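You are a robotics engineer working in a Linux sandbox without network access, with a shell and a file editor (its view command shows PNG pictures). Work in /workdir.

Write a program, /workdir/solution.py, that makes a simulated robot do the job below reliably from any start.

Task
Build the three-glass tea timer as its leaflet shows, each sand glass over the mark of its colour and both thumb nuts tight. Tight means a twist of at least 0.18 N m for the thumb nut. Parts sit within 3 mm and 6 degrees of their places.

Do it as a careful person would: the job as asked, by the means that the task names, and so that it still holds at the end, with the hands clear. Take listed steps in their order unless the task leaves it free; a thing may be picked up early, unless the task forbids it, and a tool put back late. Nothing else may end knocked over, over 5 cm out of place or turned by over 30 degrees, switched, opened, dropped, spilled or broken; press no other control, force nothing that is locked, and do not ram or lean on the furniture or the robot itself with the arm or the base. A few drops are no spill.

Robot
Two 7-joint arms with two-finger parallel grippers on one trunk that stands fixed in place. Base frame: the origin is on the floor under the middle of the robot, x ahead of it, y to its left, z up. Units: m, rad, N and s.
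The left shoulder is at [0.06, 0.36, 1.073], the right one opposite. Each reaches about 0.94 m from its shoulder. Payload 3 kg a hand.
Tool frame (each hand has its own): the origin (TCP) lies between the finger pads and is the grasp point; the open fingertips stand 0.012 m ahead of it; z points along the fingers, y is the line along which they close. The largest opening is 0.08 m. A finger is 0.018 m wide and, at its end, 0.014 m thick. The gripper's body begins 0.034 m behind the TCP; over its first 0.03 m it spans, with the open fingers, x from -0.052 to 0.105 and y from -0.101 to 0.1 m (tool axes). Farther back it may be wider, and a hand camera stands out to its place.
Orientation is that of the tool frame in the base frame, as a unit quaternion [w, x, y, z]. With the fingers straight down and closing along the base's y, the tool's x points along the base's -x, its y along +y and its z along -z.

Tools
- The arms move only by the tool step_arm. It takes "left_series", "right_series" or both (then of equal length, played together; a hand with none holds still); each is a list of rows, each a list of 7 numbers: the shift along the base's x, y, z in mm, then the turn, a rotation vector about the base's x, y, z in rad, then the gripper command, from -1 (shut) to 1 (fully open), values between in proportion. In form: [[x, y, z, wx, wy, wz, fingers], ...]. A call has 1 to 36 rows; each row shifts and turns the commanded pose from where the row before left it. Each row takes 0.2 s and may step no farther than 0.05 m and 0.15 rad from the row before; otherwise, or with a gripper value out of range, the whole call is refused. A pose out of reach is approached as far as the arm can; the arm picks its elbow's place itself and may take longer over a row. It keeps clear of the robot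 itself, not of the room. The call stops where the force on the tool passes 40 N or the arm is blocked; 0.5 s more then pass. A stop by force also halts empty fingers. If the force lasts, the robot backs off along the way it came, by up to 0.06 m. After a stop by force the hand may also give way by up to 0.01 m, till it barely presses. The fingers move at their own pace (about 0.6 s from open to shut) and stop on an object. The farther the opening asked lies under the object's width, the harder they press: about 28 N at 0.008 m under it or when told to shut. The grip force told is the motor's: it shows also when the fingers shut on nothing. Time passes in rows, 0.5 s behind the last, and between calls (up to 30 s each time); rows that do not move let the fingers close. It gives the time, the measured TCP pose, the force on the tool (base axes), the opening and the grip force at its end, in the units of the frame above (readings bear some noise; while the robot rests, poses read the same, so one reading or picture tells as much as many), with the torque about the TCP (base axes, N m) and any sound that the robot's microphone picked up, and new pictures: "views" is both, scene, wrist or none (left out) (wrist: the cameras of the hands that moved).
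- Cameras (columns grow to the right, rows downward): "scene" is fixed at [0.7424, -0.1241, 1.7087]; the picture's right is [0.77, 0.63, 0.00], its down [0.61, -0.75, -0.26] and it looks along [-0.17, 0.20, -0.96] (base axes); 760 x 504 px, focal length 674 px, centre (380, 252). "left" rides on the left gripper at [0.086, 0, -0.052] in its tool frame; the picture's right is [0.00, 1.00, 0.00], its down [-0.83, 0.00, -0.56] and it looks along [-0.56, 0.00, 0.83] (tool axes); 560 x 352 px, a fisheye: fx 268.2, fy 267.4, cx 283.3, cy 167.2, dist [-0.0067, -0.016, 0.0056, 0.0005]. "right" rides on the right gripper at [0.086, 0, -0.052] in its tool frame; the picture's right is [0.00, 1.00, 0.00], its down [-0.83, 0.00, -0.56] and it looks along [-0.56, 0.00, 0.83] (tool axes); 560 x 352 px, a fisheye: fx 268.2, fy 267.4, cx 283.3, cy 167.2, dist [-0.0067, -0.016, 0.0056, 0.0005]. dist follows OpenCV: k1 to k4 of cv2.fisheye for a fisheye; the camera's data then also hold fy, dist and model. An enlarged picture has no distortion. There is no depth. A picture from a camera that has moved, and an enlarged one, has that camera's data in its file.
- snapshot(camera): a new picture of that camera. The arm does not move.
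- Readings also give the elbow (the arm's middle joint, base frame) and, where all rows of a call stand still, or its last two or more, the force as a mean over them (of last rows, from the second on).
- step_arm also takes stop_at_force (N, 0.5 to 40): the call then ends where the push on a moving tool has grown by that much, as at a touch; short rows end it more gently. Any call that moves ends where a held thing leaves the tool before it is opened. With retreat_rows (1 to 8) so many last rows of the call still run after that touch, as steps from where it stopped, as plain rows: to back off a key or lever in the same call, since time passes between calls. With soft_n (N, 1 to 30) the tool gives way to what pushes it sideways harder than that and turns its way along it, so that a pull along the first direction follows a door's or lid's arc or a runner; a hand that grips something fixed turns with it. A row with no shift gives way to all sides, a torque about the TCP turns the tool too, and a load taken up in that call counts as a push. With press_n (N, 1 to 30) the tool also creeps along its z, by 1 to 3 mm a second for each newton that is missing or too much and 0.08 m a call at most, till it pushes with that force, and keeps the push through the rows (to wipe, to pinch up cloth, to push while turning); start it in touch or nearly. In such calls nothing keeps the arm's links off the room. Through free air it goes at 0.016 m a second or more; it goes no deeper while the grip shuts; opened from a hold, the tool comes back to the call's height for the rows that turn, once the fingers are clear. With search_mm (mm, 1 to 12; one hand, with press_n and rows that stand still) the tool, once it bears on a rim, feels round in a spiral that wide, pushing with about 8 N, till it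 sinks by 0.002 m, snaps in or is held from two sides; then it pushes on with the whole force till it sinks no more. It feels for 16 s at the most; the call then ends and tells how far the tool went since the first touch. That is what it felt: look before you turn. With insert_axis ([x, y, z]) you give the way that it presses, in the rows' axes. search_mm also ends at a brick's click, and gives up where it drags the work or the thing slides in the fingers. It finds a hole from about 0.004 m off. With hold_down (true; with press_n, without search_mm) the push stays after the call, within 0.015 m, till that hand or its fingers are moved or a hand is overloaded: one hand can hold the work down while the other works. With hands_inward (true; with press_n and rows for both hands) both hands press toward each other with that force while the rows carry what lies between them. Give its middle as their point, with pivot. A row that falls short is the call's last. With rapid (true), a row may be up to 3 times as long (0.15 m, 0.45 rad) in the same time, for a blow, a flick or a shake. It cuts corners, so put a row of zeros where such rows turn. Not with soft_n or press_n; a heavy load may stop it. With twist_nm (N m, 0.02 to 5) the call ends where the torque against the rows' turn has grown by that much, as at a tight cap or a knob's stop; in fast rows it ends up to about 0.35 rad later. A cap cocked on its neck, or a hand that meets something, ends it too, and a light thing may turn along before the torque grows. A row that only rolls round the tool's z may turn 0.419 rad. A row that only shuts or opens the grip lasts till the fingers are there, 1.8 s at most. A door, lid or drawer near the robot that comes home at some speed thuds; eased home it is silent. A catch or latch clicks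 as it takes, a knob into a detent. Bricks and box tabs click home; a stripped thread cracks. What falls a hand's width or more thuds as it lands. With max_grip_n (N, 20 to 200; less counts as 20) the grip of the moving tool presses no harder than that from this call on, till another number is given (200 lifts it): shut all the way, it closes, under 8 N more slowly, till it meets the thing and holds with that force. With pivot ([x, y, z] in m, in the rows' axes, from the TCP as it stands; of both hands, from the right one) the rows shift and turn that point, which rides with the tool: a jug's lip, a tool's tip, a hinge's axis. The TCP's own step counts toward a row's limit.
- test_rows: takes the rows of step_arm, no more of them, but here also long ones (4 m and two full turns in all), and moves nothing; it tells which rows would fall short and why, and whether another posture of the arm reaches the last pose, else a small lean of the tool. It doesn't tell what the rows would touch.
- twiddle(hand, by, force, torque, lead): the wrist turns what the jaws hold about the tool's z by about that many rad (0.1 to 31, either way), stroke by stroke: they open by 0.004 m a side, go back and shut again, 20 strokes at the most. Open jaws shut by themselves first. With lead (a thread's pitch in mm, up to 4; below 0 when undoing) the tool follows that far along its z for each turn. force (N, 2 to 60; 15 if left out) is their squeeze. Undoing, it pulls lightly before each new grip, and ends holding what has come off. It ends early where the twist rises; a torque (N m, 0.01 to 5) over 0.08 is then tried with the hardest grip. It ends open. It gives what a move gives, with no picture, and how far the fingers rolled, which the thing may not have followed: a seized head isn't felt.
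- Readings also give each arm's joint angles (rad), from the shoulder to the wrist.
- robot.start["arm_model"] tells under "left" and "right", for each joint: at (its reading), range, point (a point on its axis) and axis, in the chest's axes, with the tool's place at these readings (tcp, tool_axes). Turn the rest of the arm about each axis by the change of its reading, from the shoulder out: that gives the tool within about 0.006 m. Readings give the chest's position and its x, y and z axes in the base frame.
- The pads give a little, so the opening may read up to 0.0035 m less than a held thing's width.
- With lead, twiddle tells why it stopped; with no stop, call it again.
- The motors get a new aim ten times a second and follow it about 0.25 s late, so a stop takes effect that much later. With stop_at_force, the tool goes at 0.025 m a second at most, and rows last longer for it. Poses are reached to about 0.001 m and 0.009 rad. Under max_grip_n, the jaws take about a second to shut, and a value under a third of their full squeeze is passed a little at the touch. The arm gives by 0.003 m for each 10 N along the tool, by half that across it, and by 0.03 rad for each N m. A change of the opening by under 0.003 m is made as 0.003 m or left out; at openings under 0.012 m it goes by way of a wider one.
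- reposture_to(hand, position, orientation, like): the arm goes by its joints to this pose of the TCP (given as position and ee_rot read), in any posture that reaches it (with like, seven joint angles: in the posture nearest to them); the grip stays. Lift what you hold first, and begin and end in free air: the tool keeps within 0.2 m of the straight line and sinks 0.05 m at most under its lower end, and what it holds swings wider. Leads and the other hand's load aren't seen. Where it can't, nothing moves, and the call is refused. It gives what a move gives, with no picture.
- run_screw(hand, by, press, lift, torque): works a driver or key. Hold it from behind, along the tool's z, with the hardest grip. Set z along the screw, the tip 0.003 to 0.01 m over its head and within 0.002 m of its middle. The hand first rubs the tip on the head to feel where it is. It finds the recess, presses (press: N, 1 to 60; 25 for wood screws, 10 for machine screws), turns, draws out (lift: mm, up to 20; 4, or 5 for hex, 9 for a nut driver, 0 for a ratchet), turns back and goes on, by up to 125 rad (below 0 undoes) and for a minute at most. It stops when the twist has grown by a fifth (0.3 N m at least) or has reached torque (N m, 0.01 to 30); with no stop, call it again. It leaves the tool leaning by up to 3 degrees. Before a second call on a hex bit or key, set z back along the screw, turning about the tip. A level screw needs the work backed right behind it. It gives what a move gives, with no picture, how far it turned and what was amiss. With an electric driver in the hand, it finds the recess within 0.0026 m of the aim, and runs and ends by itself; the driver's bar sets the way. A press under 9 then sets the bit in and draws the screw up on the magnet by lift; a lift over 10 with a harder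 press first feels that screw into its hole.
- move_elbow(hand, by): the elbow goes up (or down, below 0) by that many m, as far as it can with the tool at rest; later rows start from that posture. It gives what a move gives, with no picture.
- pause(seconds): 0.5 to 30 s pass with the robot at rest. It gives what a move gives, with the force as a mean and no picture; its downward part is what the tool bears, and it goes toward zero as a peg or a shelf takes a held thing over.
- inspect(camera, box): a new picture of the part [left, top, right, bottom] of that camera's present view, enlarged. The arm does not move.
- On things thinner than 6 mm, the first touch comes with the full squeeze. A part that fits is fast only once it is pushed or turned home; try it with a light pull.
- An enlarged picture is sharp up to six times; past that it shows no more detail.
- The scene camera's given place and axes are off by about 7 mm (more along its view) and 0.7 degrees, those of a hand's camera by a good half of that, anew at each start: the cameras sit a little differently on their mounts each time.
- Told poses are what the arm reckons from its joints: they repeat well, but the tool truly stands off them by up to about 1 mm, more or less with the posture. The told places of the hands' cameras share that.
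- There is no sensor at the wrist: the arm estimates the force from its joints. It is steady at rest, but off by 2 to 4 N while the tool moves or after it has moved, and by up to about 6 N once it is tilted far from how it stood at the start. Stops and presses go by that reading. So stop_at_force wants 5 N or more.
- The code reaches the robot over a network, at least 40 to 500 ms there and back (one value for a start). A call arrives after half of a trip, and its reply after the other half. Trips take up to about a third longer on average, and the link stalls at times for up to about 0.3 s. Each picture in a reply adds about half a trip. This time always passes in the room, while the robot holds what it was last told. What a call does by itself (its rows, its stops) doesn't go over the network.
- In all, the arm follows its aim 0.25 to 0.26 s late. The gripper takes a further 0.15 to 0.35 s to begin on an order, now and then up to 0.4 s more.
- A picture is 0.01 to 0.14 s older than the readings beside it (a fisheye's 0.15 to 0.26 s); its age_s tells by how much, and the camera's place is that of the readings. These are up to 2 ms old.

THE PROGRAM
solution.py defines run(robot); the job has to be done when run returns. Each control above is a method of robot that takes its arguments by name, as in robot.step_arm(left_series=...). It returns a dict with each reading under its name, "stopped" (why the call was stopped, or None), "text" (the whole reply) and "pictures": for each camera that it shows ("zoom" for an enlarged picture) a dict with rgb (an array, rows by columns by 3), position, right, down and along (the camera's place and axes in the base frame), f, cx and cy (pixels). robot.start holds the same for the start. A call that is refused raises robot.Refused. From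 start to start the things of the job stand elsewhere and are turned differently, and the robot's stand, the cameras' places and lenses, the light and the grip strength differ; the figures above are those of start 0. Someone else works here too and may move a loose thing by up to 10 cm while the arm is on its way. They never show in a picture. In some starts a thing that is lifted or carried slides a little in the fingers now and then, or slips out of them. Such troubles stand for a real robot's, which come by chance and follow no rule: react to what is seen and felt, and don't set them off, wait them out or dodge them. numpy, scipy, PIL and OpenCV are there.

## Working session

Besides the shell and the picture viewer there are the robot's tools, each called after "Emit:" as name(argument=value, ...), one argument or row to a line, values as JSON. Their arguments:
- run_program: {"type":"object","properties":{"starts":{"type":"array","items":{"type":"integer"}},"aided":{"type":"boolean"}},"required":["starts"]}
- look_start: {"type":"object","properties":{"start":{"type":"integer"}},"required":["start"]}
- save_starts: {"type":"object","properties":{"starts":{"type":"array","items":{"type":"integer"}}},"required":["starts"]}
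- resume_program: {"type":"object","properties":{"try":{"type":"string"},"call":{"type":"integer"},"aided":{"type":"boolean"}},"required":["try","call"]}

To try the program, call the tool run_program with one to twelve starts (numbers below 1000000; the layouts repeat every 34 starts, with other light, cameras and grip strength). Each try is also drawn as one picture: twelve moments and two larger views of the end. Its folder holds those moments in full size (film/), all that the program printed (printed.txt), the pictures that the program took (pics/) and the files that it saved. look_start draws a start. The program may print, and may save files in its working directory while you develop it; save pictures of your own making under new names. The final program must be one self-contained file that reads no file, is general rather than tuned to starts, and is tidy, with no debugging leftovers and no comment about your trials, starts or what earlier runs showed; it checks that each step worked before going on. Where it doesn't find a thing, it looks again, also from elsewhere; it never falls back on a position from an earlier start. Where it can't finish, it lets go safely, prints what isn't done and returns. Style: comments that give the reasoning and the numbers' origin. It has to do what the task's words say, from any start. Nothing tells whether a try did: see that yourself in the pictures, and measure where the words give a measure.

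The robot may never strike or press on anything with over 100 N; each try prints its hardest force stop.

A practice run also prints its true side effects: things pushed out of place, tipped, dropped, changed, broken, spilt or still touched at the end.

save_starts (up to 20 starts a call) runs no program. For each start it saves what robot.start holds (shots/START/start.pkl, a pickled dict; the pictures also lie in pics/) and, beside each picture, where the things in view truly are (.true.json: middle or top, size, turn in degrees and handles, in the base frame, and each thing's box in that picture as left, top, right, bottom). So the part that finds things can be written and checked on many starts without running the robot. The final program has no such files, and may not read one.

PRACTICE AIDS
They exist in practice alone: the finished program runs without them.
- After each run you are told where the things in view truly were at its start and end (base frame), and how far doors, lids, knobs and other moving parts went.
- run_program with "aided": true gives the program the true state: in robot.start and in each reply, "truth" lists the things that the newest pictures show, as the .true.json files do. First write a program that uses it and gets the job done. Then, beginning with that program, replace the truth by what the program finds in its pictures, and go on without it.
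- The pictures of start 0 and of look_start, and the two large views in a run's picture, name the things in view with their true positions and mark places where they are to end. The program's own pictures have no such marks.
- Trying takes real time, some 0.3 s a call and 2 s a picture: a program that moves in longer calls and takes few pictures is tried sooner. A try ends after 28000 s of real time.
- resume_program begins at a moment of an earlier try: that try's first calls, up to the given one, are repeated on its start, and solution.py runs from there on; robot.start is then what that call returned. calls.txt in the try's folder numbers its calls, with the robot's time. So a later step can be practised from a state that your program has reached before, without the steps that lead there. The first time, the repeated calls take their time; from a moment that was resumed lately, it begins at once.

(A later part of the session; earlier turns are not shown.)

```bash
cd /workdir; for s in 9 34; do echo == $s; grep " X " runs/018_start$s/log.txt | grep -v snug | sed 's/^\[[0-9]* #[0-9]*\] X //; s/nut 0.856 //' | cut -c1-170; grep " X snug" runs/018_start$s/log.txt | awk '{printf "%s:%s/%s ", $10, $NF, $12}'; echo; done; grep -h "crack\|heard" runs/018_start{9,34,4,15,70}/log.txt
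```

```text
== 9
grip 0.8635 z 0.8629 yaw -36 Fz -2.5 M -0.02 0.026 23.1 base 169.0 rel 81.0
grip 0.8635 z 0.8629 yaw -36 Fz -3.5 M -0.11 0.0262 23.2 base 169.0 rel -11.0
pressed z 0.861 yaw -36 Fz 19.2 M -0.02 0.0265 22.8 base 169.0 rel -11.0
turn z 0.8609 yaw -43 Fz 17.1 M 0.15 0.0265 22.8 base 163.0 rel -12.0
turn z 0.8609 yaw -50 Fz 17.8 M 0.15 0.0265 23.1 base 156.0 rel -12.0
turn z 0.8609 yaw -57 Fz 17.2 M 0.19 0.0265 23.2 base 149.0 rel -12.0
turn z 0.8609 yaw -64 Fz 18.3 M 0.23 0.0265 23.2 base 141.0 rel -11.0
undo z 0.8609 yaw -57 Fz 17.9 M -0.2 0.0265 23.4 base 147.0 rel -11.0
grip 0.865 z 0.8659 yaw -36 Fz -0.7 M -0.01 0.0262 23.1 base 148.0 rel -12.0
pressed z 0.8649 yaw -36 Fz 21.0 M -0.03 0.026 22.8 base 148.0 rel -12.0
turn z 0.8649 yaw -43 Fz 19.2 M 0.19 0.026 22.9 base 148.0 rel -16.0
turn z 0.8649 yaw -50 Fz 18.5 M 0.07 0.0257 23.1 base 148.0 rel -20.0
turn z 0.8649 yaw -57 Fz 19.9 M 0.16 0.0257 23.1 base 148.0 rel -24.0
turn z 0.8648 yaw -64 Fz 19.4 M 0.27 0.026 22.7 base 148.0 rel -28.0
undo z 0.8648 yaw -57 Fz 19.8 M -0.31 0.0257 23.5 base 148.0 rel -25.0
undo z 0.8646 yaw -50 Fz 19.5 M -0.26 0.0255 23.3 base 148.0 rel -18.0
undo z 0.8646 yaw -43 Fz 19.7 M -0.17 0.0255 23.3 base 148.0 rel -11.0
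grip 0.867 z 0.8668 yaw -36 Fz -1.4 M 0.03 0.026 23.1 base 148.0 rel -11.0
pressed z 0.8647 yaw -36 Fz 20.5 M -0.03 0.026 23.1 base 148.0 rel -11.0
turn z 0.8647 yaw -43 Fz 19.8 M 0.14 0.026 22.8 base 148.0 rel -15.0
turn z 0.8648 yaw -50 Fz 19.3 M 0.3 0.0257 23.1 base 148.0 rel -20.0
turn z 0.8649 yaw -57 Fz 18.9 M 0.14 0.0257 22.3 base 148.0 rel -22.0
turn z 0.8649 yaw -64 Fz 17.4 M 0.22 0.026 22.9 base 148.0 rel -27.0
undo z 0.8649 yaw -57 Fz 18.7 M -0.32 0.0257 23.1 base 148.0 rel -24.0
undo z 0.8648 yaw -50 Fz 18.7 M -0.18 0.0257 23.0 base 148.0 rel -18.0
undo z 0.8647 yaw -43 Fz 18.2 M -0.13 0.0255 23.4 base 148.0 rel -11.0
helper (np.float64(0.008622995121409644), Pose(p=array([0.6776, 0.0494, 0.8716]), yaw=np.float64(140.0), tilt=35), np.float64(-10.579566260126356))
grip 0.8635 z 0.8633 yaw -11 Fz -3.8 M 0.02 0.026 22.8 base 147.0 rel -10.0
fly None [0.6772 0.0483 0.8908] [0.6776 0.0494 0.8716]
B [0.6777 0.0486 0.8711] [-3.9, -1.6, 10.3]
held z 0.8639 yaw -16 Fz -3.6 M 0.08 0.0262 22.8 base 147.0 rel -11.0
held z 0.8638 yaw -21 Fz -3.1 M 0.14 0.0262 22.9 base 147.0 rel -12.0
held z 0.8638 yaw -26 Fz -4.3 M 0.23 0.0265 22.8 base 147.0 rel -14.0
held z 0.8637 yaw -31 Fz -3.5 M 0.12 0.0265 22.7 base 147.0 rel -14.0
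held z 0.8638 yaw -36 Fz -4.0 M 0.1 0.0265 23.0 base 147.0 rel -14.0
held z 0.8638 yaw -41 Fz -3.4 M 0.08 0.0262 23.1 base 147.0 rel -14.0
held z 0.8639 yaw -46 Fz -3.7 M 0.19 0.026 23.4 base 147.0 rel -15.0
held z 0.8638 yaw -51 Fz -3.0 M 0.23 0.026 23.0 base 147.0 rel -17.0
held z 0.8639 yaw -56 Fz -2.3 M 0.09 0.026 24.0 base 147.0 rel -17.0
held z 0.8639 yaw -61 Fz -2.0 M 0.16 0.0262 23.7 base 147.0 rel -17.0
held z 0.864 yaw -66 Fz -2.5 M 0.09 0.0265 23.2 base 148.0 rel -18.0
held z 0.864 yaw -71 Fz -4.0 M -0.01 0.0265 23.1 base 148.0 rel -19.0
grip 0.862 z 0.8619 yaw -11 Fz -2.1 M -0.02 0.026 23.8 base 148.0 rel -18.0
held press 0 z 0.8616 yaw -19 Fz -1.9 M 0.12 0.026 23.2 base 147.0 rel -18.0
held press 0 z 0.8617 yaw -27 Fz -1.0 M 0.19 0.0265 22.9 base 147.0 rel -18.0
held press 0 z 0.8617 yaw -35 Fz -0.5 M 0.16 0.0265 22.8 base 148.0 rel -19.0
held press 0 z 0.862 yaw -43 Fz -1.6 M 0.19 0.0262 22.9 base 148.0 rel -19.0
held press 0 z 0.862 yaw -51 Fz -0.2 M 0.29 0.026 23.5 base 148.0 rel -20.0
grip 0.8635 z 0.8639 yaw -11 Fz -4.2 M -0.05 0.026 23.5 base 148.0 rel -20.0
held press 0.005 z 0.8631 yaw -19 Fz 5.7 M 0.28 0.026 23.0 base 148.0 rel -21.0
held press 0.005 z 0.8624 yaw -27 Fz 5.3 M 0.18 0.0262 22.8 base 148.0 rel -21.0
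held press 0.005 z 0.8615 yaw -35 Fz 3.5 M 0.24 0.0265 22.9 base 147.0 rel -20.0
held press 0.005 z 0.8608 yaw -43 Fz 2.2 M 0.02 0.0265 23.1 base 147.0 rel -21.0
held press 0.005 z 0.8607 yaw -51 Fz 0.7 M 0.24 0.026 22.9 base 147.0 rel -22.0
grip 0.8635 z 0.8636 yaw -11 Fz -0.7 M 0.05 0.0262 23.1 base 147.0 rel -22.0
held press 0.01 z 0.8608 yaw -19 Fz 12.3 M 0.25 0.026 23.3 base 147.0 rel -24.0
held press 0.01 z 0.8609 yaw -27 Fz 10.3 M 0.38 0.026 23.5 base 147.0 rel -25.0
held press 0.01 z 0.8609 yaw -35 Fz 9.2 M 0.4 0.0265 22.5 base 147.0 rel -26.0
held press 0.01 z 0.8608 yaw -43 Fz 9.1 M 0.26 0.0265 23.0 base 147.0 rel -28.0
held press 0.01 z 0.8608 yaw -51 Fz 7.6 M -0.03 0.0265 23.0 base 147.0 rel -28.0
4.4:71.0/-0.01 5.1:61.0/0.02 4.1:50.0/0.02 3.8:41.0/0.02 2.6:31.0/-0.05 2.4:21.0/0.03 2.5:11.0/0.11 2.1:1.0/0.15 2.7:-7.0/0.13 3.6:-11.0/-0.06 
== 34
grip 0.8635 z 0.8635 yaw -37 Fz -0.3 M -0.15 0.0257 44.3 base -90.0 rel -157.0
grip 0.8635 z 0.8627 yaw -37 Fz 0.6 M -0.12 0.0257 44.0 base -90.0 rel 129.0
pressed z 0.8624 yaw -37 Fz 22.5 M 0.04 0.0257 44.0 base -90.0 rel 129.0
turn z 0.8608 yaw -44 Fz 20.3 M 0.0 0.0261 44.3 base -90.0 rel 126.0
turn z 0.8606 yaw -51 Fz 18.6 M 0.15 0.0257 43.9 base -93.0 rel 123.0
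turn z 0.8606 yaw -58 Fz 18.8 M 0.1 0.0257 44.2 base -97.0 rel 120.0
turn z 0.8606 yaw -65 Fz 17.7 M -0.01 0.0257 44.3 base -104.0 rel 120.0
undo z 0.8607 yaw -58 Fz 17.3 M -0.24 0.0257 43.9 base -99.0 rel 120.0
undo z 0.8607 yaw -51 Fz 18.7 M -0.34 0.0257 44.4 base -97.0 rel 125.0
undo z 0.8607 yaw -44 Fz 18.9 M -0.09 0.0257 43.6 base -97.0 rel 133.0
grip 0.865 z 0.8643 yaw -37 Fz 1.0 M -0.1 0.0254 43.8 base -97.0 rel 132.0
pressed z 0.8647 yaw -37 Fz 23.5 M -0.08 0.0254 44.0 base -97.0 rel 132.0
turn z 0.8646 yaw -44 Fz 23.0 M 0.12 0.0254 43.7 base -97.0 rel 126.0
turn z 0.8647 yaw -51 Fz 23.5 M 0.18 0.0254 43.7 base -97.0 rel 119.0
turn z 0.8647 yaw -58 Fz 23.0 M 0.15 0.0254 44.2 base -97.0 rel 114.0
turn z 0.8644 yaw -65 Fz 22.6 M 0.1 0.0257 43.8 base -97.0 rel 110.0
undo z 0.8643 yaw -58 Fz 21.8 M -0.28 0.0257 44.2 base -97.0 rel 115.0
undo z 0.8643 yaw -51 Fz 20.0 M -0.36 0.0257 44.5 base -97.0 rel 122.0
undo z 0.8643 yaw -44 Fz 21.4 M -0.33 0.0257 44.3 base -97.0 rel 129.0
undo z 0.8643 yaw -37 Fz 22.0 M -0.13 0.0257 44.2 base -97.0 rel 136.0
grip 0.867 z 0.8663 yaw -37 Fz 0.5 M 0.06 0.0257 44.2 base -97.0 rel 136.0
pressed z 0.8665 yaw -37 Fz 19.8 M -0.06 0.0257 44.2 base -97.0 rel 136.0
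turn z 0.8651 yaw -44 Fz 17.8 M -0.07 0.0257 43.6 base -97.0 rel 133.0
turn z 0.8646 yaw -51 Fz 17.6 M 0.18 0.0257 43.8 base -97.0 rel 126.0
turn z 0.8646 yaw -58 Fz 17.5 M 0.22 0.0257 44.3 base -97.0 rel 119.0
turn z 0.8646 yaw -65 Fz 16.9 M 0.25 0.0257 44.1 base -97.0 rel 113.0
undo z 0.8645 yaw -58 Fz 17.2 M -0.37 0.0257 44.1 base -96.0 rel 116.0
undo z 0.8645 yaw -51 Fz 18.0 M -0.26 0.0257 43.6 base -96.0 rel 123.0
undo z 0.8645 yaw -44 Fz 18.7 M -0.11 0.0257 44.2 base -96.0 rel 130.0
undo z 0.8645 yaw -37 Fz 17.5 M -0.17 0.0257 44.0 base -96.0 rel 137.0
helper (np.float64(0.027185850437683262), Pose(p=array([ 0.6064, -0.042 ,  0.8706]), yaw=np.float64(80.0), tilt=50), np.float64(-61.17953375053868))
grip 0.8635 z 0.8635 yaw -61 Fz -0.6 M -0.14 0.0257 43.7 base -96.0 rel 136.0
fly None [ 0.6055 -0.0445  0.8907] [ 0.6064 -0.042   0.8706]
B [ 0.6069 -0.0442  0.8697] [-0.9, -0.3, 12.5]
held z 0.863 yaw -66 Fz -0.4 M 0.01 0.0257 43.7 base -96.0 rel 132.0
held z 0.863 yaw -71 Fz 0.1 M 0.12 0.0257 43.2 base -96.0 rel 127.0
held z 0.863 yaw -76 Fz 0.2 M 0.16 0.0257 43.5 base -96.0 rel 123.0
held z 0.863 yaw -81 Fz 0.3 M 0.38 0.0257 43.9 base -96.0 rel 120.0
held z 0.863 yaw -86 Fz -0.1 M 0.22 0.0257 44.5 base -96.0 rel 119.0
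held z 0.863 yaw -91 Fz -0.1 M 0.17 0.0257 44.1 base -96.0 rel 117.0
held z 0.863 yaw -96 Fz -0.4 M 0.19 0.0261 43.9 base -96.0 rel 116.0
held z 0.8631 yaw -101 Fz 0.3 M 0.23 0.0261 43.9 base -96.0 rel 114.0
held z 0.8631 yaw -106 Fz 0.2 M 0.15 0.0261 43.7 base -96.0 rel 112.0
held z 0.8631 yaw -111 Fz 0.4 M -0.06 0.0261 44.2 base -96.0 rel 112.0
held z 0.8632 yaw -116 Fz 0.1 M -0.01 0.0261 44.2 base -96.0 rel 112.0
held z 0.8632 yaw -121 Fz 0.0 M 0.04 0.0261 44.0 base -96.0 rel 112.0
grip 0.862 z 0.8614 yaw -61 Fz -0.3 M 0.0 0.0257 44.5 base -96.0 rel 112.0
held press 0 z 0.8612 yaw -69 Fz -0.3 M 0.34 0.0261 43.9 base -97.0 rel 112.0
held press 0 z 0.8613 yaw -77 Fz -0.3 M 0.15 0.0261 44.1 base -97.0 rel 112.0
held press 0 z 0.8613 yaw -85 Fz 0.2 M 0.12 0.0261 44.2 base -96.0 rel 111.0
held press 0 z 0.8612 yaw -93 Fz 0.7 M 0.3 0.0257 43.4 base -96.0 rel 111.0
held press 0 z 0.8613 yaw -101 Fz -0.2 M 0.29 0.0257 44.1 base -96.0 rel 110.0
grip 0.8635 z 0.8641 yaw -61 Fz 0.0 M -0.2 0.0254 43.9 base -96.0 rel 110.0
held press 0.005 z 0.8641 yaw -69 Fz 10.5 M 0.31 0.0257 43.5 base -96.0 rel 109.0
held press 0.005 z 0.8642 yaw -77 Fz 10.4 M 0.12 0.0257 44.2 base -96.0 rel 109.0
held press 0.005 z 0.8642 yaw -85 Fz 9.9 M 0.02 0.0257 44.1 base -96.0 rel 108.0
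held press 0.005 z 0.8642 yaw -93 Fz 9.9 M 0.15 0.0254 44.3 base -96.0 rel 108.0
held press 0.005 z 0.8642 yaw -101 Fz 10.8 M 0.16 0.0257 44.4 base -96.0 rel 108.0
grip 0.8635 z 0.8632 yaw -61 Fz 0.5 M -0.26 0.0257 44.3 base -96.0 rel 108.0
held press 0.01 z 0.8616 yaw -69 Fz 17.4 M 0.11 0.0261 44.0 base -96.0 rel 108.0
held press 0.01 z 0.8603 yaw -77 Fz 12.3 M 0.34 0.0261 44.1 base -96.0 rel 107.0
held press 0.01 z 0.8603 yaw -85 Fz 14.1 M 0.11 0.0261 44.7 base -97.0 rel 108.0
held press 0.01 z 0.8601 yaw -93 Fz 14.1 M 0.29 0.0257 43.9 base -97.0 rel 108.0
held press 0.01 z 0.8601 yaw -101 Fz 14.0 M 0.26 0.0257 44.4 base -97.0 rel 108.0
3.9:-166.0/-0.09 3.2:-176.0/-0.15 3.0:174.0/-0.08 3.1:164.0/-0.26 4.2:154.0/-0.12 3.9:144.0/-0.1 3.9:134.0/-0.1 3.5:129.0/-0.1 
```

```bash
cd /workdir && ls dev runs | head -120 && wc dev/*.py && cat build.sh && cat dev/a_head.py dev/b_arm.py
```

```text
dev:
a_head.py
b_arm.py
c_parts.py
d_bench.py
e1.py
e2.py
e3.py
e4.py
e5.py
e_see.py
f_find.py
g_plan.py
h_job.py
lib0.py
off.py
t1.py
t2.py
t3.py
truthlib.py
x1.py
x2.py
z_dev.py

runs:
003_start1
004_start0
005_start0
006_start8
007_start8
008_start8
009_start8
010_start8
011_start1
011_start14
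011_start16
011_start26
012_start2
012_start27
012_start8
013_start2
013_start36
013_start70
014_start2
014_start70
015_start34
015_start37
015_start41
015_start46
015_start52
015_start56
015_start57
015_start62
015_start66
015_start67
016_start0
016_start1
016_start27
016_start4
017_start0
017_start10
017_start11
017_start12
017_start13
017_start15
017_start3
017_start34
017_start5
017_start6
017_start7
017_start9
018_start10
018_start11
018_start13
018_start15
018_start3
018_start34
018_start4
018_start5
018_start6
018_start7
018_start70
018_start9
    72    379   2671 dev/a_head.py
   244   1440  11790 dev/b_arm.py
   151    830   7015 dev/c_parts.py
   103    578   4539 dev/d_bench.py
    26     42    997 dev/e1.py
    25     43   1156 dev/e2.py
    50    129   2640 dev/e3.py
    10     27    482 dev/e4.py
    40    116   2491 dev/e5.py
   302   2009  16007 dev/e_see.py
   172   1175  10003 dev/f_find.py
   202   1450  11335 dev/g_plan.py
   400   2134  20364 dev/h_job.py
    59    180   3312 dev/lib0.py
    62    222   3763 dev/off.py
    75    465   4027 dev/t1.py
    98    567   5262 dev/t2.py
    40    320   2561 dev/t3.py
     7     18    260 dev/truthlib.py
    34    263   2316 dev/x1.py
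    95    755   6210 dev/x2.py
    98    836   6801 dev/z_dev.py
  2365  13978 126002 total
#!/bin/bash
cd /workdir/dev; cat a_head.py b_arm.py c_parts.py d_bench.py e_see.py f_find.py g_plan.py h_job.py > ../solution.py
[ "$1" = final ] || cat z_dev.py >> ../solution.py
python3 -m py_compile ../solution.py && wc -l ../solution.py
"""Builds the three-glass tea timer: pillars, sand glasses, top bar, thumb nuts.

Only the hand cameras are used. A survey from above finds the parts roughly; each hand
then calibrates its camera on the timer's base. Every part is measured closely before it
is grasped, again in the fingers just before it is fitted, and once more after it is let
go. Hand poses are picked for reach and for clearance from everything that was seen.

Lengths are in m, angles in degrees unless a name says otherwise.
"""
import functools
import itertools
from dataclasses import dataclass, field, replace

import cv2
import numpy as np
from scipy.spatial import ConvexHull, cKDTree
from scipy.spatial.transform import Rotation

# ---------------------------------------------------------------------------- the kit
# Sizes measured on the parts in enlarged pictures. Heights count from a part's underside.
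BASE_SIZE, BAR_SIZE, WOOD_CHAMFER = (0.160, 0.054, 0.018), (0.160, 0.040, 0.010), 0.0009
ROD_X, ROD_R, ROD_TOP, THREAD_LENGTH = 0.064, 0.003, 0.126, 0.010
POCKET_X, POCKET_R, POCKET_FLOOR = 0.032, 0.014, 0.011
BAR_HOLES = [(-ROD_X, 0.0036), (-POCKET_X, 0.0065), (0.0, 0.0065), (POCKET_X, 0.0065), (ROD_X, 0.0036)]
PILLAR_R, PILLAR_H, BORE_R = 0.00745, 0.090, 0.0035
GLASS_R, GLASS_H, NUB_R = 0.012, 0.105, 0.005
GLASS_CAPS, GLASS_SHOULDER = (0.014, 0.073), 0.096      # clear between its coloured caps; a nub stands on the shoulder
NUT_R, NUT_H, NUT_COLLAR = 0.0131, 0.016, 0.0027
NUT_PITCH = 0.001
COLOURS = ("green", "yellow", "red")
# How high its holder keeps a part off the table, and the holders' length, width and height.
HOLDER_LIFT = {"pillar": 0.012, "glass": 0.005, "bar": 0.016, "nut": 0.0, "base": 0.0}
HOLDER_SIZE = {"pillar": (0.12, 0.05, 0.012), "glass": (0.18, 0.05, 0.016), "bar": (0.11, 0.05, 0.016)}
PEG_X, PEG_TOP = 0.035, 0.034
# The leaflet's face: width, and how far back and up its top edge lies from its foot.
LEAFLET = (0.42, 0.14, 0.265)

UP = np.array([0.0, 0.0, 1.0])


class Failed(Exception):
    """The job cannot be finished."""


class Lost(Exception):
    """Something is not where it should be, so the table has to be looked over again."""


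def up(height):
    return UP * height


def turn_z(yaw):
    c, s = np.cos(np.radians(yaw)), np.sin(np.radians(yaw))
    return np.array([[c, -s, 0.0], [s, c, 0.0], [0.0, 0.0, 1.0]])


def unit(v):
    return v / np.linalg.norm(v, axis=-1, keepdims=True)


def heading(v):
    return np.degrees(np.arctan2(v[1], v[0]))


def wrap(angle, period=360.0):
    return (angle + period / 2) % period - period / 2


def flat_distance(a, b):
    return float(np.hypot(*(np.asarray(a)[:2] - np.asarray(b)[:2])))


# ---------------------------------------------------------------------------- the arms
@dataclass(frozen=True)
class Pose:
    """A hand pose. Yaw is the way that its camera looks; tilt swings the fingers from
    straight down toward that way, about the line along which they close."""
    p: np.ndarray
    yaw: float = 0.0
    tilt: float = 0.0

    def R(self):
        c, s = np.cos(np.radians(self.tilt)), np.sin(np.radians(self.tilt))
        return turn_z(self.yaw) @ np.array([[-c, 0.0, s], [0.0, 1.0, 0.0], [-s, 0.0, -c]])

    def shifted(self, by):
        return replace(self, p=self.p + by)

    def at_height(self, z):
        return replace(self, p=np.array([self.p[0], self.p[1], z]))

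    def toward(self, other, share):
        return Pose(self.p + share * (other.p - self.p), self.yaw + share * (other.yaw - self.yaw),
                    self.tilt + share * (other.tilt - self.tilt))

    def steps_to(self, other, length, angle):
        turn = abs(other.yaw - self.yaw) + abs(other.tilt - self.tilt)
        count = int(np.ceil(max(np.linalg.norm(other.p - self.p) / length, turn / angle, 1)))
        return [self.toward(other, (i + 1) / count) for i in range(count)]


# Link lengths, from robot.start["arm_model"]: shoulder to elbow, elbow to wrist, and the
# wrist's place behind and beside the tool's axis.
UPPER_ARM, FOREARM, WRIST_BACK, WRIST_SIDE = 0.3266, 0.3928, 0.207, 0.088
FULL_STRETCH = 0.716     # 3 mm short of a straight arm
LEAST_STRETCH = 0.28     # the elbow joint's other limit
EASY_STRETCH = 0.68      # beyond this the elbow swings fast and the force reading gets poor
# The hand as boxes in tool axes (low corner, high corner): body, counterweight, the
# camera's slanted case in three steps, its strut. The depths come from touching the table with it.
HAND_BOXES = np.array([
    [[-0.033, -0.103, -0.150], [0.033, 0.103, -0.034]],
    [[-0.053, -0.020, -0.090], [-0.030, 0.020, -0.048]],
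    [[0.060, -0.018, -0.080], [0.074, 0.018, -0.036]],
    [[0.074, -0.018, -0.080], [0.094, 0.018, -0.048]],
    [[0.094, -0.018, -0.080], [0.106, 0.018, -0.064]],
    [[0.030, -0.012, -0.110], [0.090, 0.012, -0.050]]])
FINGERTIP, FINGER_WIDTH, FINGER_DEPTH = 0.012, 0.018, 0.017
# The shut fingertips as the camera sees them, measured in enlarged pictures: a black pad
# between grey carriers. Half widths of both, and the z of their near and far ends.
PAD_HALF, CARRIER_HALF, PAD_ENDS = 0.00835, 0.0131, (-0.0055, 0.0098)
# The camera's place and its right, down and along in tool axes, as its pictures tell them.
CAMERA_AT = np.array([0.0864, 0.0, -0.052])
CAMERA_AXES = np.array([[0.0, 1.0, 0.0], [-0.8268, 0.0, -0.5625], [-0.5625, 0.0, 0.8268]])


def box_distance(points, low, high):
    beyond = np.maximum(np.maximum(low - points, points - high), 0)
    return np.sqrt(np.einsum("...i,...i", beyond, beyond))


def segment_distance(points, a, b):
    share = np.clip((points - a) @ (b - a) / ((b - a) @ (b - a)), 0, 1)
    return np.linalg.norm(points - a - share[:, None] * (b - a), axis=1)


class Arm:
    """One arm: its moves, its readings, and a model of what it reaches and would touch."""

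    def __init__(self, robot, name):
        self.robot, self.name = robot, name
        self.readings = dict(robot.start)
        self.shoulder = np.add(robot.start["chest position"], robot.start["arm_model"][name]["point"][0])
        # The last joint turns 119 degrees one way from the arm's own direction and 209 the
        # other, mirrored between the arms; 14 are kept in hand.
        self.yaw_range = (-105.0, 195.0) if name == "right" else (-195.0, 105.0)
        self.fingers = 1.0
        self.load = None                    # the part that it holds, in tool axes
        self.aim = Pose(np.zeros(3))
        self.camera_error = np.zeros(6)
        self.reading_error = np.zeros(3)    # pictures tell the hand's place with more digits
        self.lens = robot.start["pictures"][name]
        self.table_colour = None
        self.take_measured_as_aim()

    def __getitem__(self, reading):
        return self.readings[f"{self.name}_{reading}"]

    @property
    def position(self):
        return self["position"] + self.reading_error

    @property
    def orientation(self):
        return Rotation.from_quat(np.roll(self["ee_rot"], -1)).as_matrix()

    @property
    def held(self):
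        return self.load.carried_by(self.position, self.orientation)

    def pose_for(self, target, yaw):
        """The pose, at about that yaw, in which the load stands upright at the target."""
        axis = self.load.R[:, 2]
        pose = Pose(np.zeros(3), yaw, np.degrees(np.arctan2(-axis[0], -axis[2])))
        if target.kind in ("bar", "base"):
            pose = replace(pose, yaw=yaw + wrap(target.yaw - heading(pose.R @ self.load.R[:, 0]), 180))
        return pose.shifted(target.p - pose.R @ self.load.p)

    def take_measured_as_aim(self):
        R = self.orientation
        yaw = heading([R[1, 1], -R[0, 1]])
        self.aim = Pose(self.position, self.aim.yaw + wrap(yaw - self.aim.yaw),
                        np.degrees(np.arctan2(-R[2, 0], -R[2, 2])))
        self.aim_R = R

    def call(self, control, **arguments):
        reply = getattr(self.robot, control)(**arguments)
        self.readings.update(reply)
        return reply

    def rows_through(self, poses):
        rows, p, R = [], self.aim.p, self.aim_R
        for pose in poses:
            turn = Rotation.from_matrix(pose.R @ R.T).as_rotvec()
            rows.append([float(v) for v in (*(1000 * (pose.p - p)), *turn, self.fingers)])
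            p, R = pose.p, pose.R
        return rows

    def move(self, *goals, step=0.04, turn=7.5, **options):
        """Go through the goals in straight lines. Gives why it stopped early, or None."""
        poses, start = [], self.aim
        for goal in goals:
            poses += start.steps_to(goal, step, turn)
            start = goal
        for first in range(0, len(poses), 36):
            part = poses[first:first + 36]
            reply = self.call("step_arm", **{f"{self.name}_series": self.rows_through(part)}, **options)
            if reply["stopped"]:
                # Rows are relative, so the aim has to follow what the stop did to it: a touch
                # leaves it on the row's line, any other stop puts it where the tool is.
                path = [self.aim] + part
                near = int(np.argmin([np.linalg.norm(q.p - self.position) for q in path]))
                if "row's line" in reply["stopped"]:
                    along = unit(path[max(near, 1)].p - path[max(near, 1) - 1].p + up(1e-9))
                    self.aim = path[near].shifted(along * (along @ (self.position - path[near].p)))
                    self.aim_R = self.aim.R
                else:
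                    self.aim = path[near]
                    self.take_measured_as_aim()
                return reply["stopped"]
            self.aim, self.aim_R = part[-1], part[-1].R
        return None

    def fly(self, goal):
        """Straight up to the goal's height, then across: for goals high above everything."""
        start = self.aim.at_height(max(goal.p[2], self.aim.p[2]))
        self.move(*(self.within_reach(pose) for pose in (start, *start.steps_to(goal, 0.04, 7.5))), step=0.045)

    def settle(self, pose, point=np.zeros(3)):
        """Bring a point of the tool to its place in the pose: friction in the joints leaves
        a plain move up to 1 mm off."""
        self.take_measured_as_aim()
        self.move(pose, step=0.01)
        for _ in range(3):
            miss = pose.p + pose.R @ point - self.position - self.orientation @ point
            if not 0.0003 < np.linalg.norm(miss) < 0.003:
                break
            self.move(self.aim.shifted(miss))

    def lower(self, depth, step=0.005):
        """Go down by so much, or to a touch. Gives how much is missing. The force reading jumps
        now and then, so a touch counts only once it comes twice at the same height."""
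        goal, floor, touch = self.aim.shifted(up(-depth)), self.position[2] - depth, np.inf
        while self.move(goal, step=step, stop_at_force=6):
            if touch - self.position[2] < 0.0015:
                return max(self.position[2] - floor, 0.0)
            touch = self.position[2]
            self.move(self.aim.shifted(up(0.003)))
        return 0.0

    def ask_opening(self, width):
        """The fingers go there during the next move."""
        self.fingers = float(np.clip(width / 0.04 - 1, -1, 1))

    def set_opening(self, width):
        self.ask_opening(width)
        self.call("step_arm", **{f"{self.name}_series": [[0.0] * 6 + [self.fingers]]})

    def holds(self, width):
        """The pads give by up to 3.5 mm, and a slipping grip reads next to no force."""
        return -0.0045 < self["width"] - width < 0.003 and self["grip_force"] > 8

    def yaws_for(self, p, yaw, period=360.0):
        """Those of yaw + k * period that the wrist can take at p."""
        own = heading(p - self.shoulder)
        options = own + wrap(yaw - own, period) + period * np.arange(-360 // period, 360 // period + 1)
        return [y for y in options if self.yaw_range[0] <= y - own <= self.yaw_range[1]]

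    def joints(self, pose):
        """Elbow and wrist for a pose, with the elbow up in the arm's upright plane."""
        axis = pose.R[:, 2]
        flange, elbow = pose.p - WRIST_BACK * axis - self.shoulder, np.zeros(3)
        for _ in range(3):
            side = flange - elbow - ((flange - elbow) @ axis) * axis
            wrist = flange - WRIST_SIDE / (side @ side) ** 0.5 * side
            span = (wrist @ wrist) ** 0.5
            ahead = min((span ** 2 + UPPER_ARM ** 2 - FOREARM ** 2) / (2 * span), UPPER_ARM)
            rise = UP - wrist[2] * wrist / span ** 2
            elbow = ahead / span * wrist + ((UPPER_ARM ** 2 - ahead ** 2) / (rise @ rise)) ** 0.5 * rise
        return self.shoulder + elbow, self.shoulder + wrist

    def stretch(self, pose):
        return float(np.linalg.norm(self.joints(pose)[1] - self.shoulder))

    def within_reach(self, pose):
        """The pose, drawn toward the shoulder as far as it has to be."""
        inward = unit((self.shoulder - pose.p) * [1, 1, 0])
        while self.stretch(pose) > FULL_STRETCH:
            pose = pose.shifted(0.003 * inward)
        return pose

    def clearance(self, pose, opening, balls):
        """Least gap between hand and forearm and the balls (rows of x, y, z, radius)."""
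        height, away = balls[:, 2] - pose.p[2], np.hypot(*(balls[:, :2] - pose.p[:2]).T)
        balls = balls[height > np.where(away < 0.17, -0.08, 0.2 * away - 0.02)]     # the others are out of the question
        if not len(balls):
            return np.inf
        elbow, wrist = self.joints(pose)
        points = balls[:, :3]
        local = (points - pose.p) @ pose.R
        mirrored = np.c_[local[:, 0], np.abs(local[:, 1]), local[:, 2]]
        half = opening / 2
        behind = pose.p - pose.R[:, 2] * 0.16
        gaps = [box_distance(local[None], HAND_BOXES[:, :1], HAND_BOXES[:, 1:]).min(axis=0),
                box_distance(mirrored, [-0.009, half, -0.01], [0.009, half + 0.014, FINGERTIP]),
                box_distance(mirrored, [-0.011, half + 0.008, -0.04], [0.011, half + 0.028, -0.012]),
                segment_distance(points, behind, behind - pose.R[:, 2] * 0.1) - 0.052,
                segment_distance(points, wrist, elbow) - 0.085]
        return float((np.min(gaps, axis=0) - balls[:, 3]).min())

    def lowest_point(self, pose):
        """Height of the lowest corner of the hand's body."""
        down = pose.R[2]
        return pose.p[2] + np.minimum(HAND_BOXES[:, 0] * down, HAND_BOXES[:, 1] * down).sum(axis=1).min()
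```

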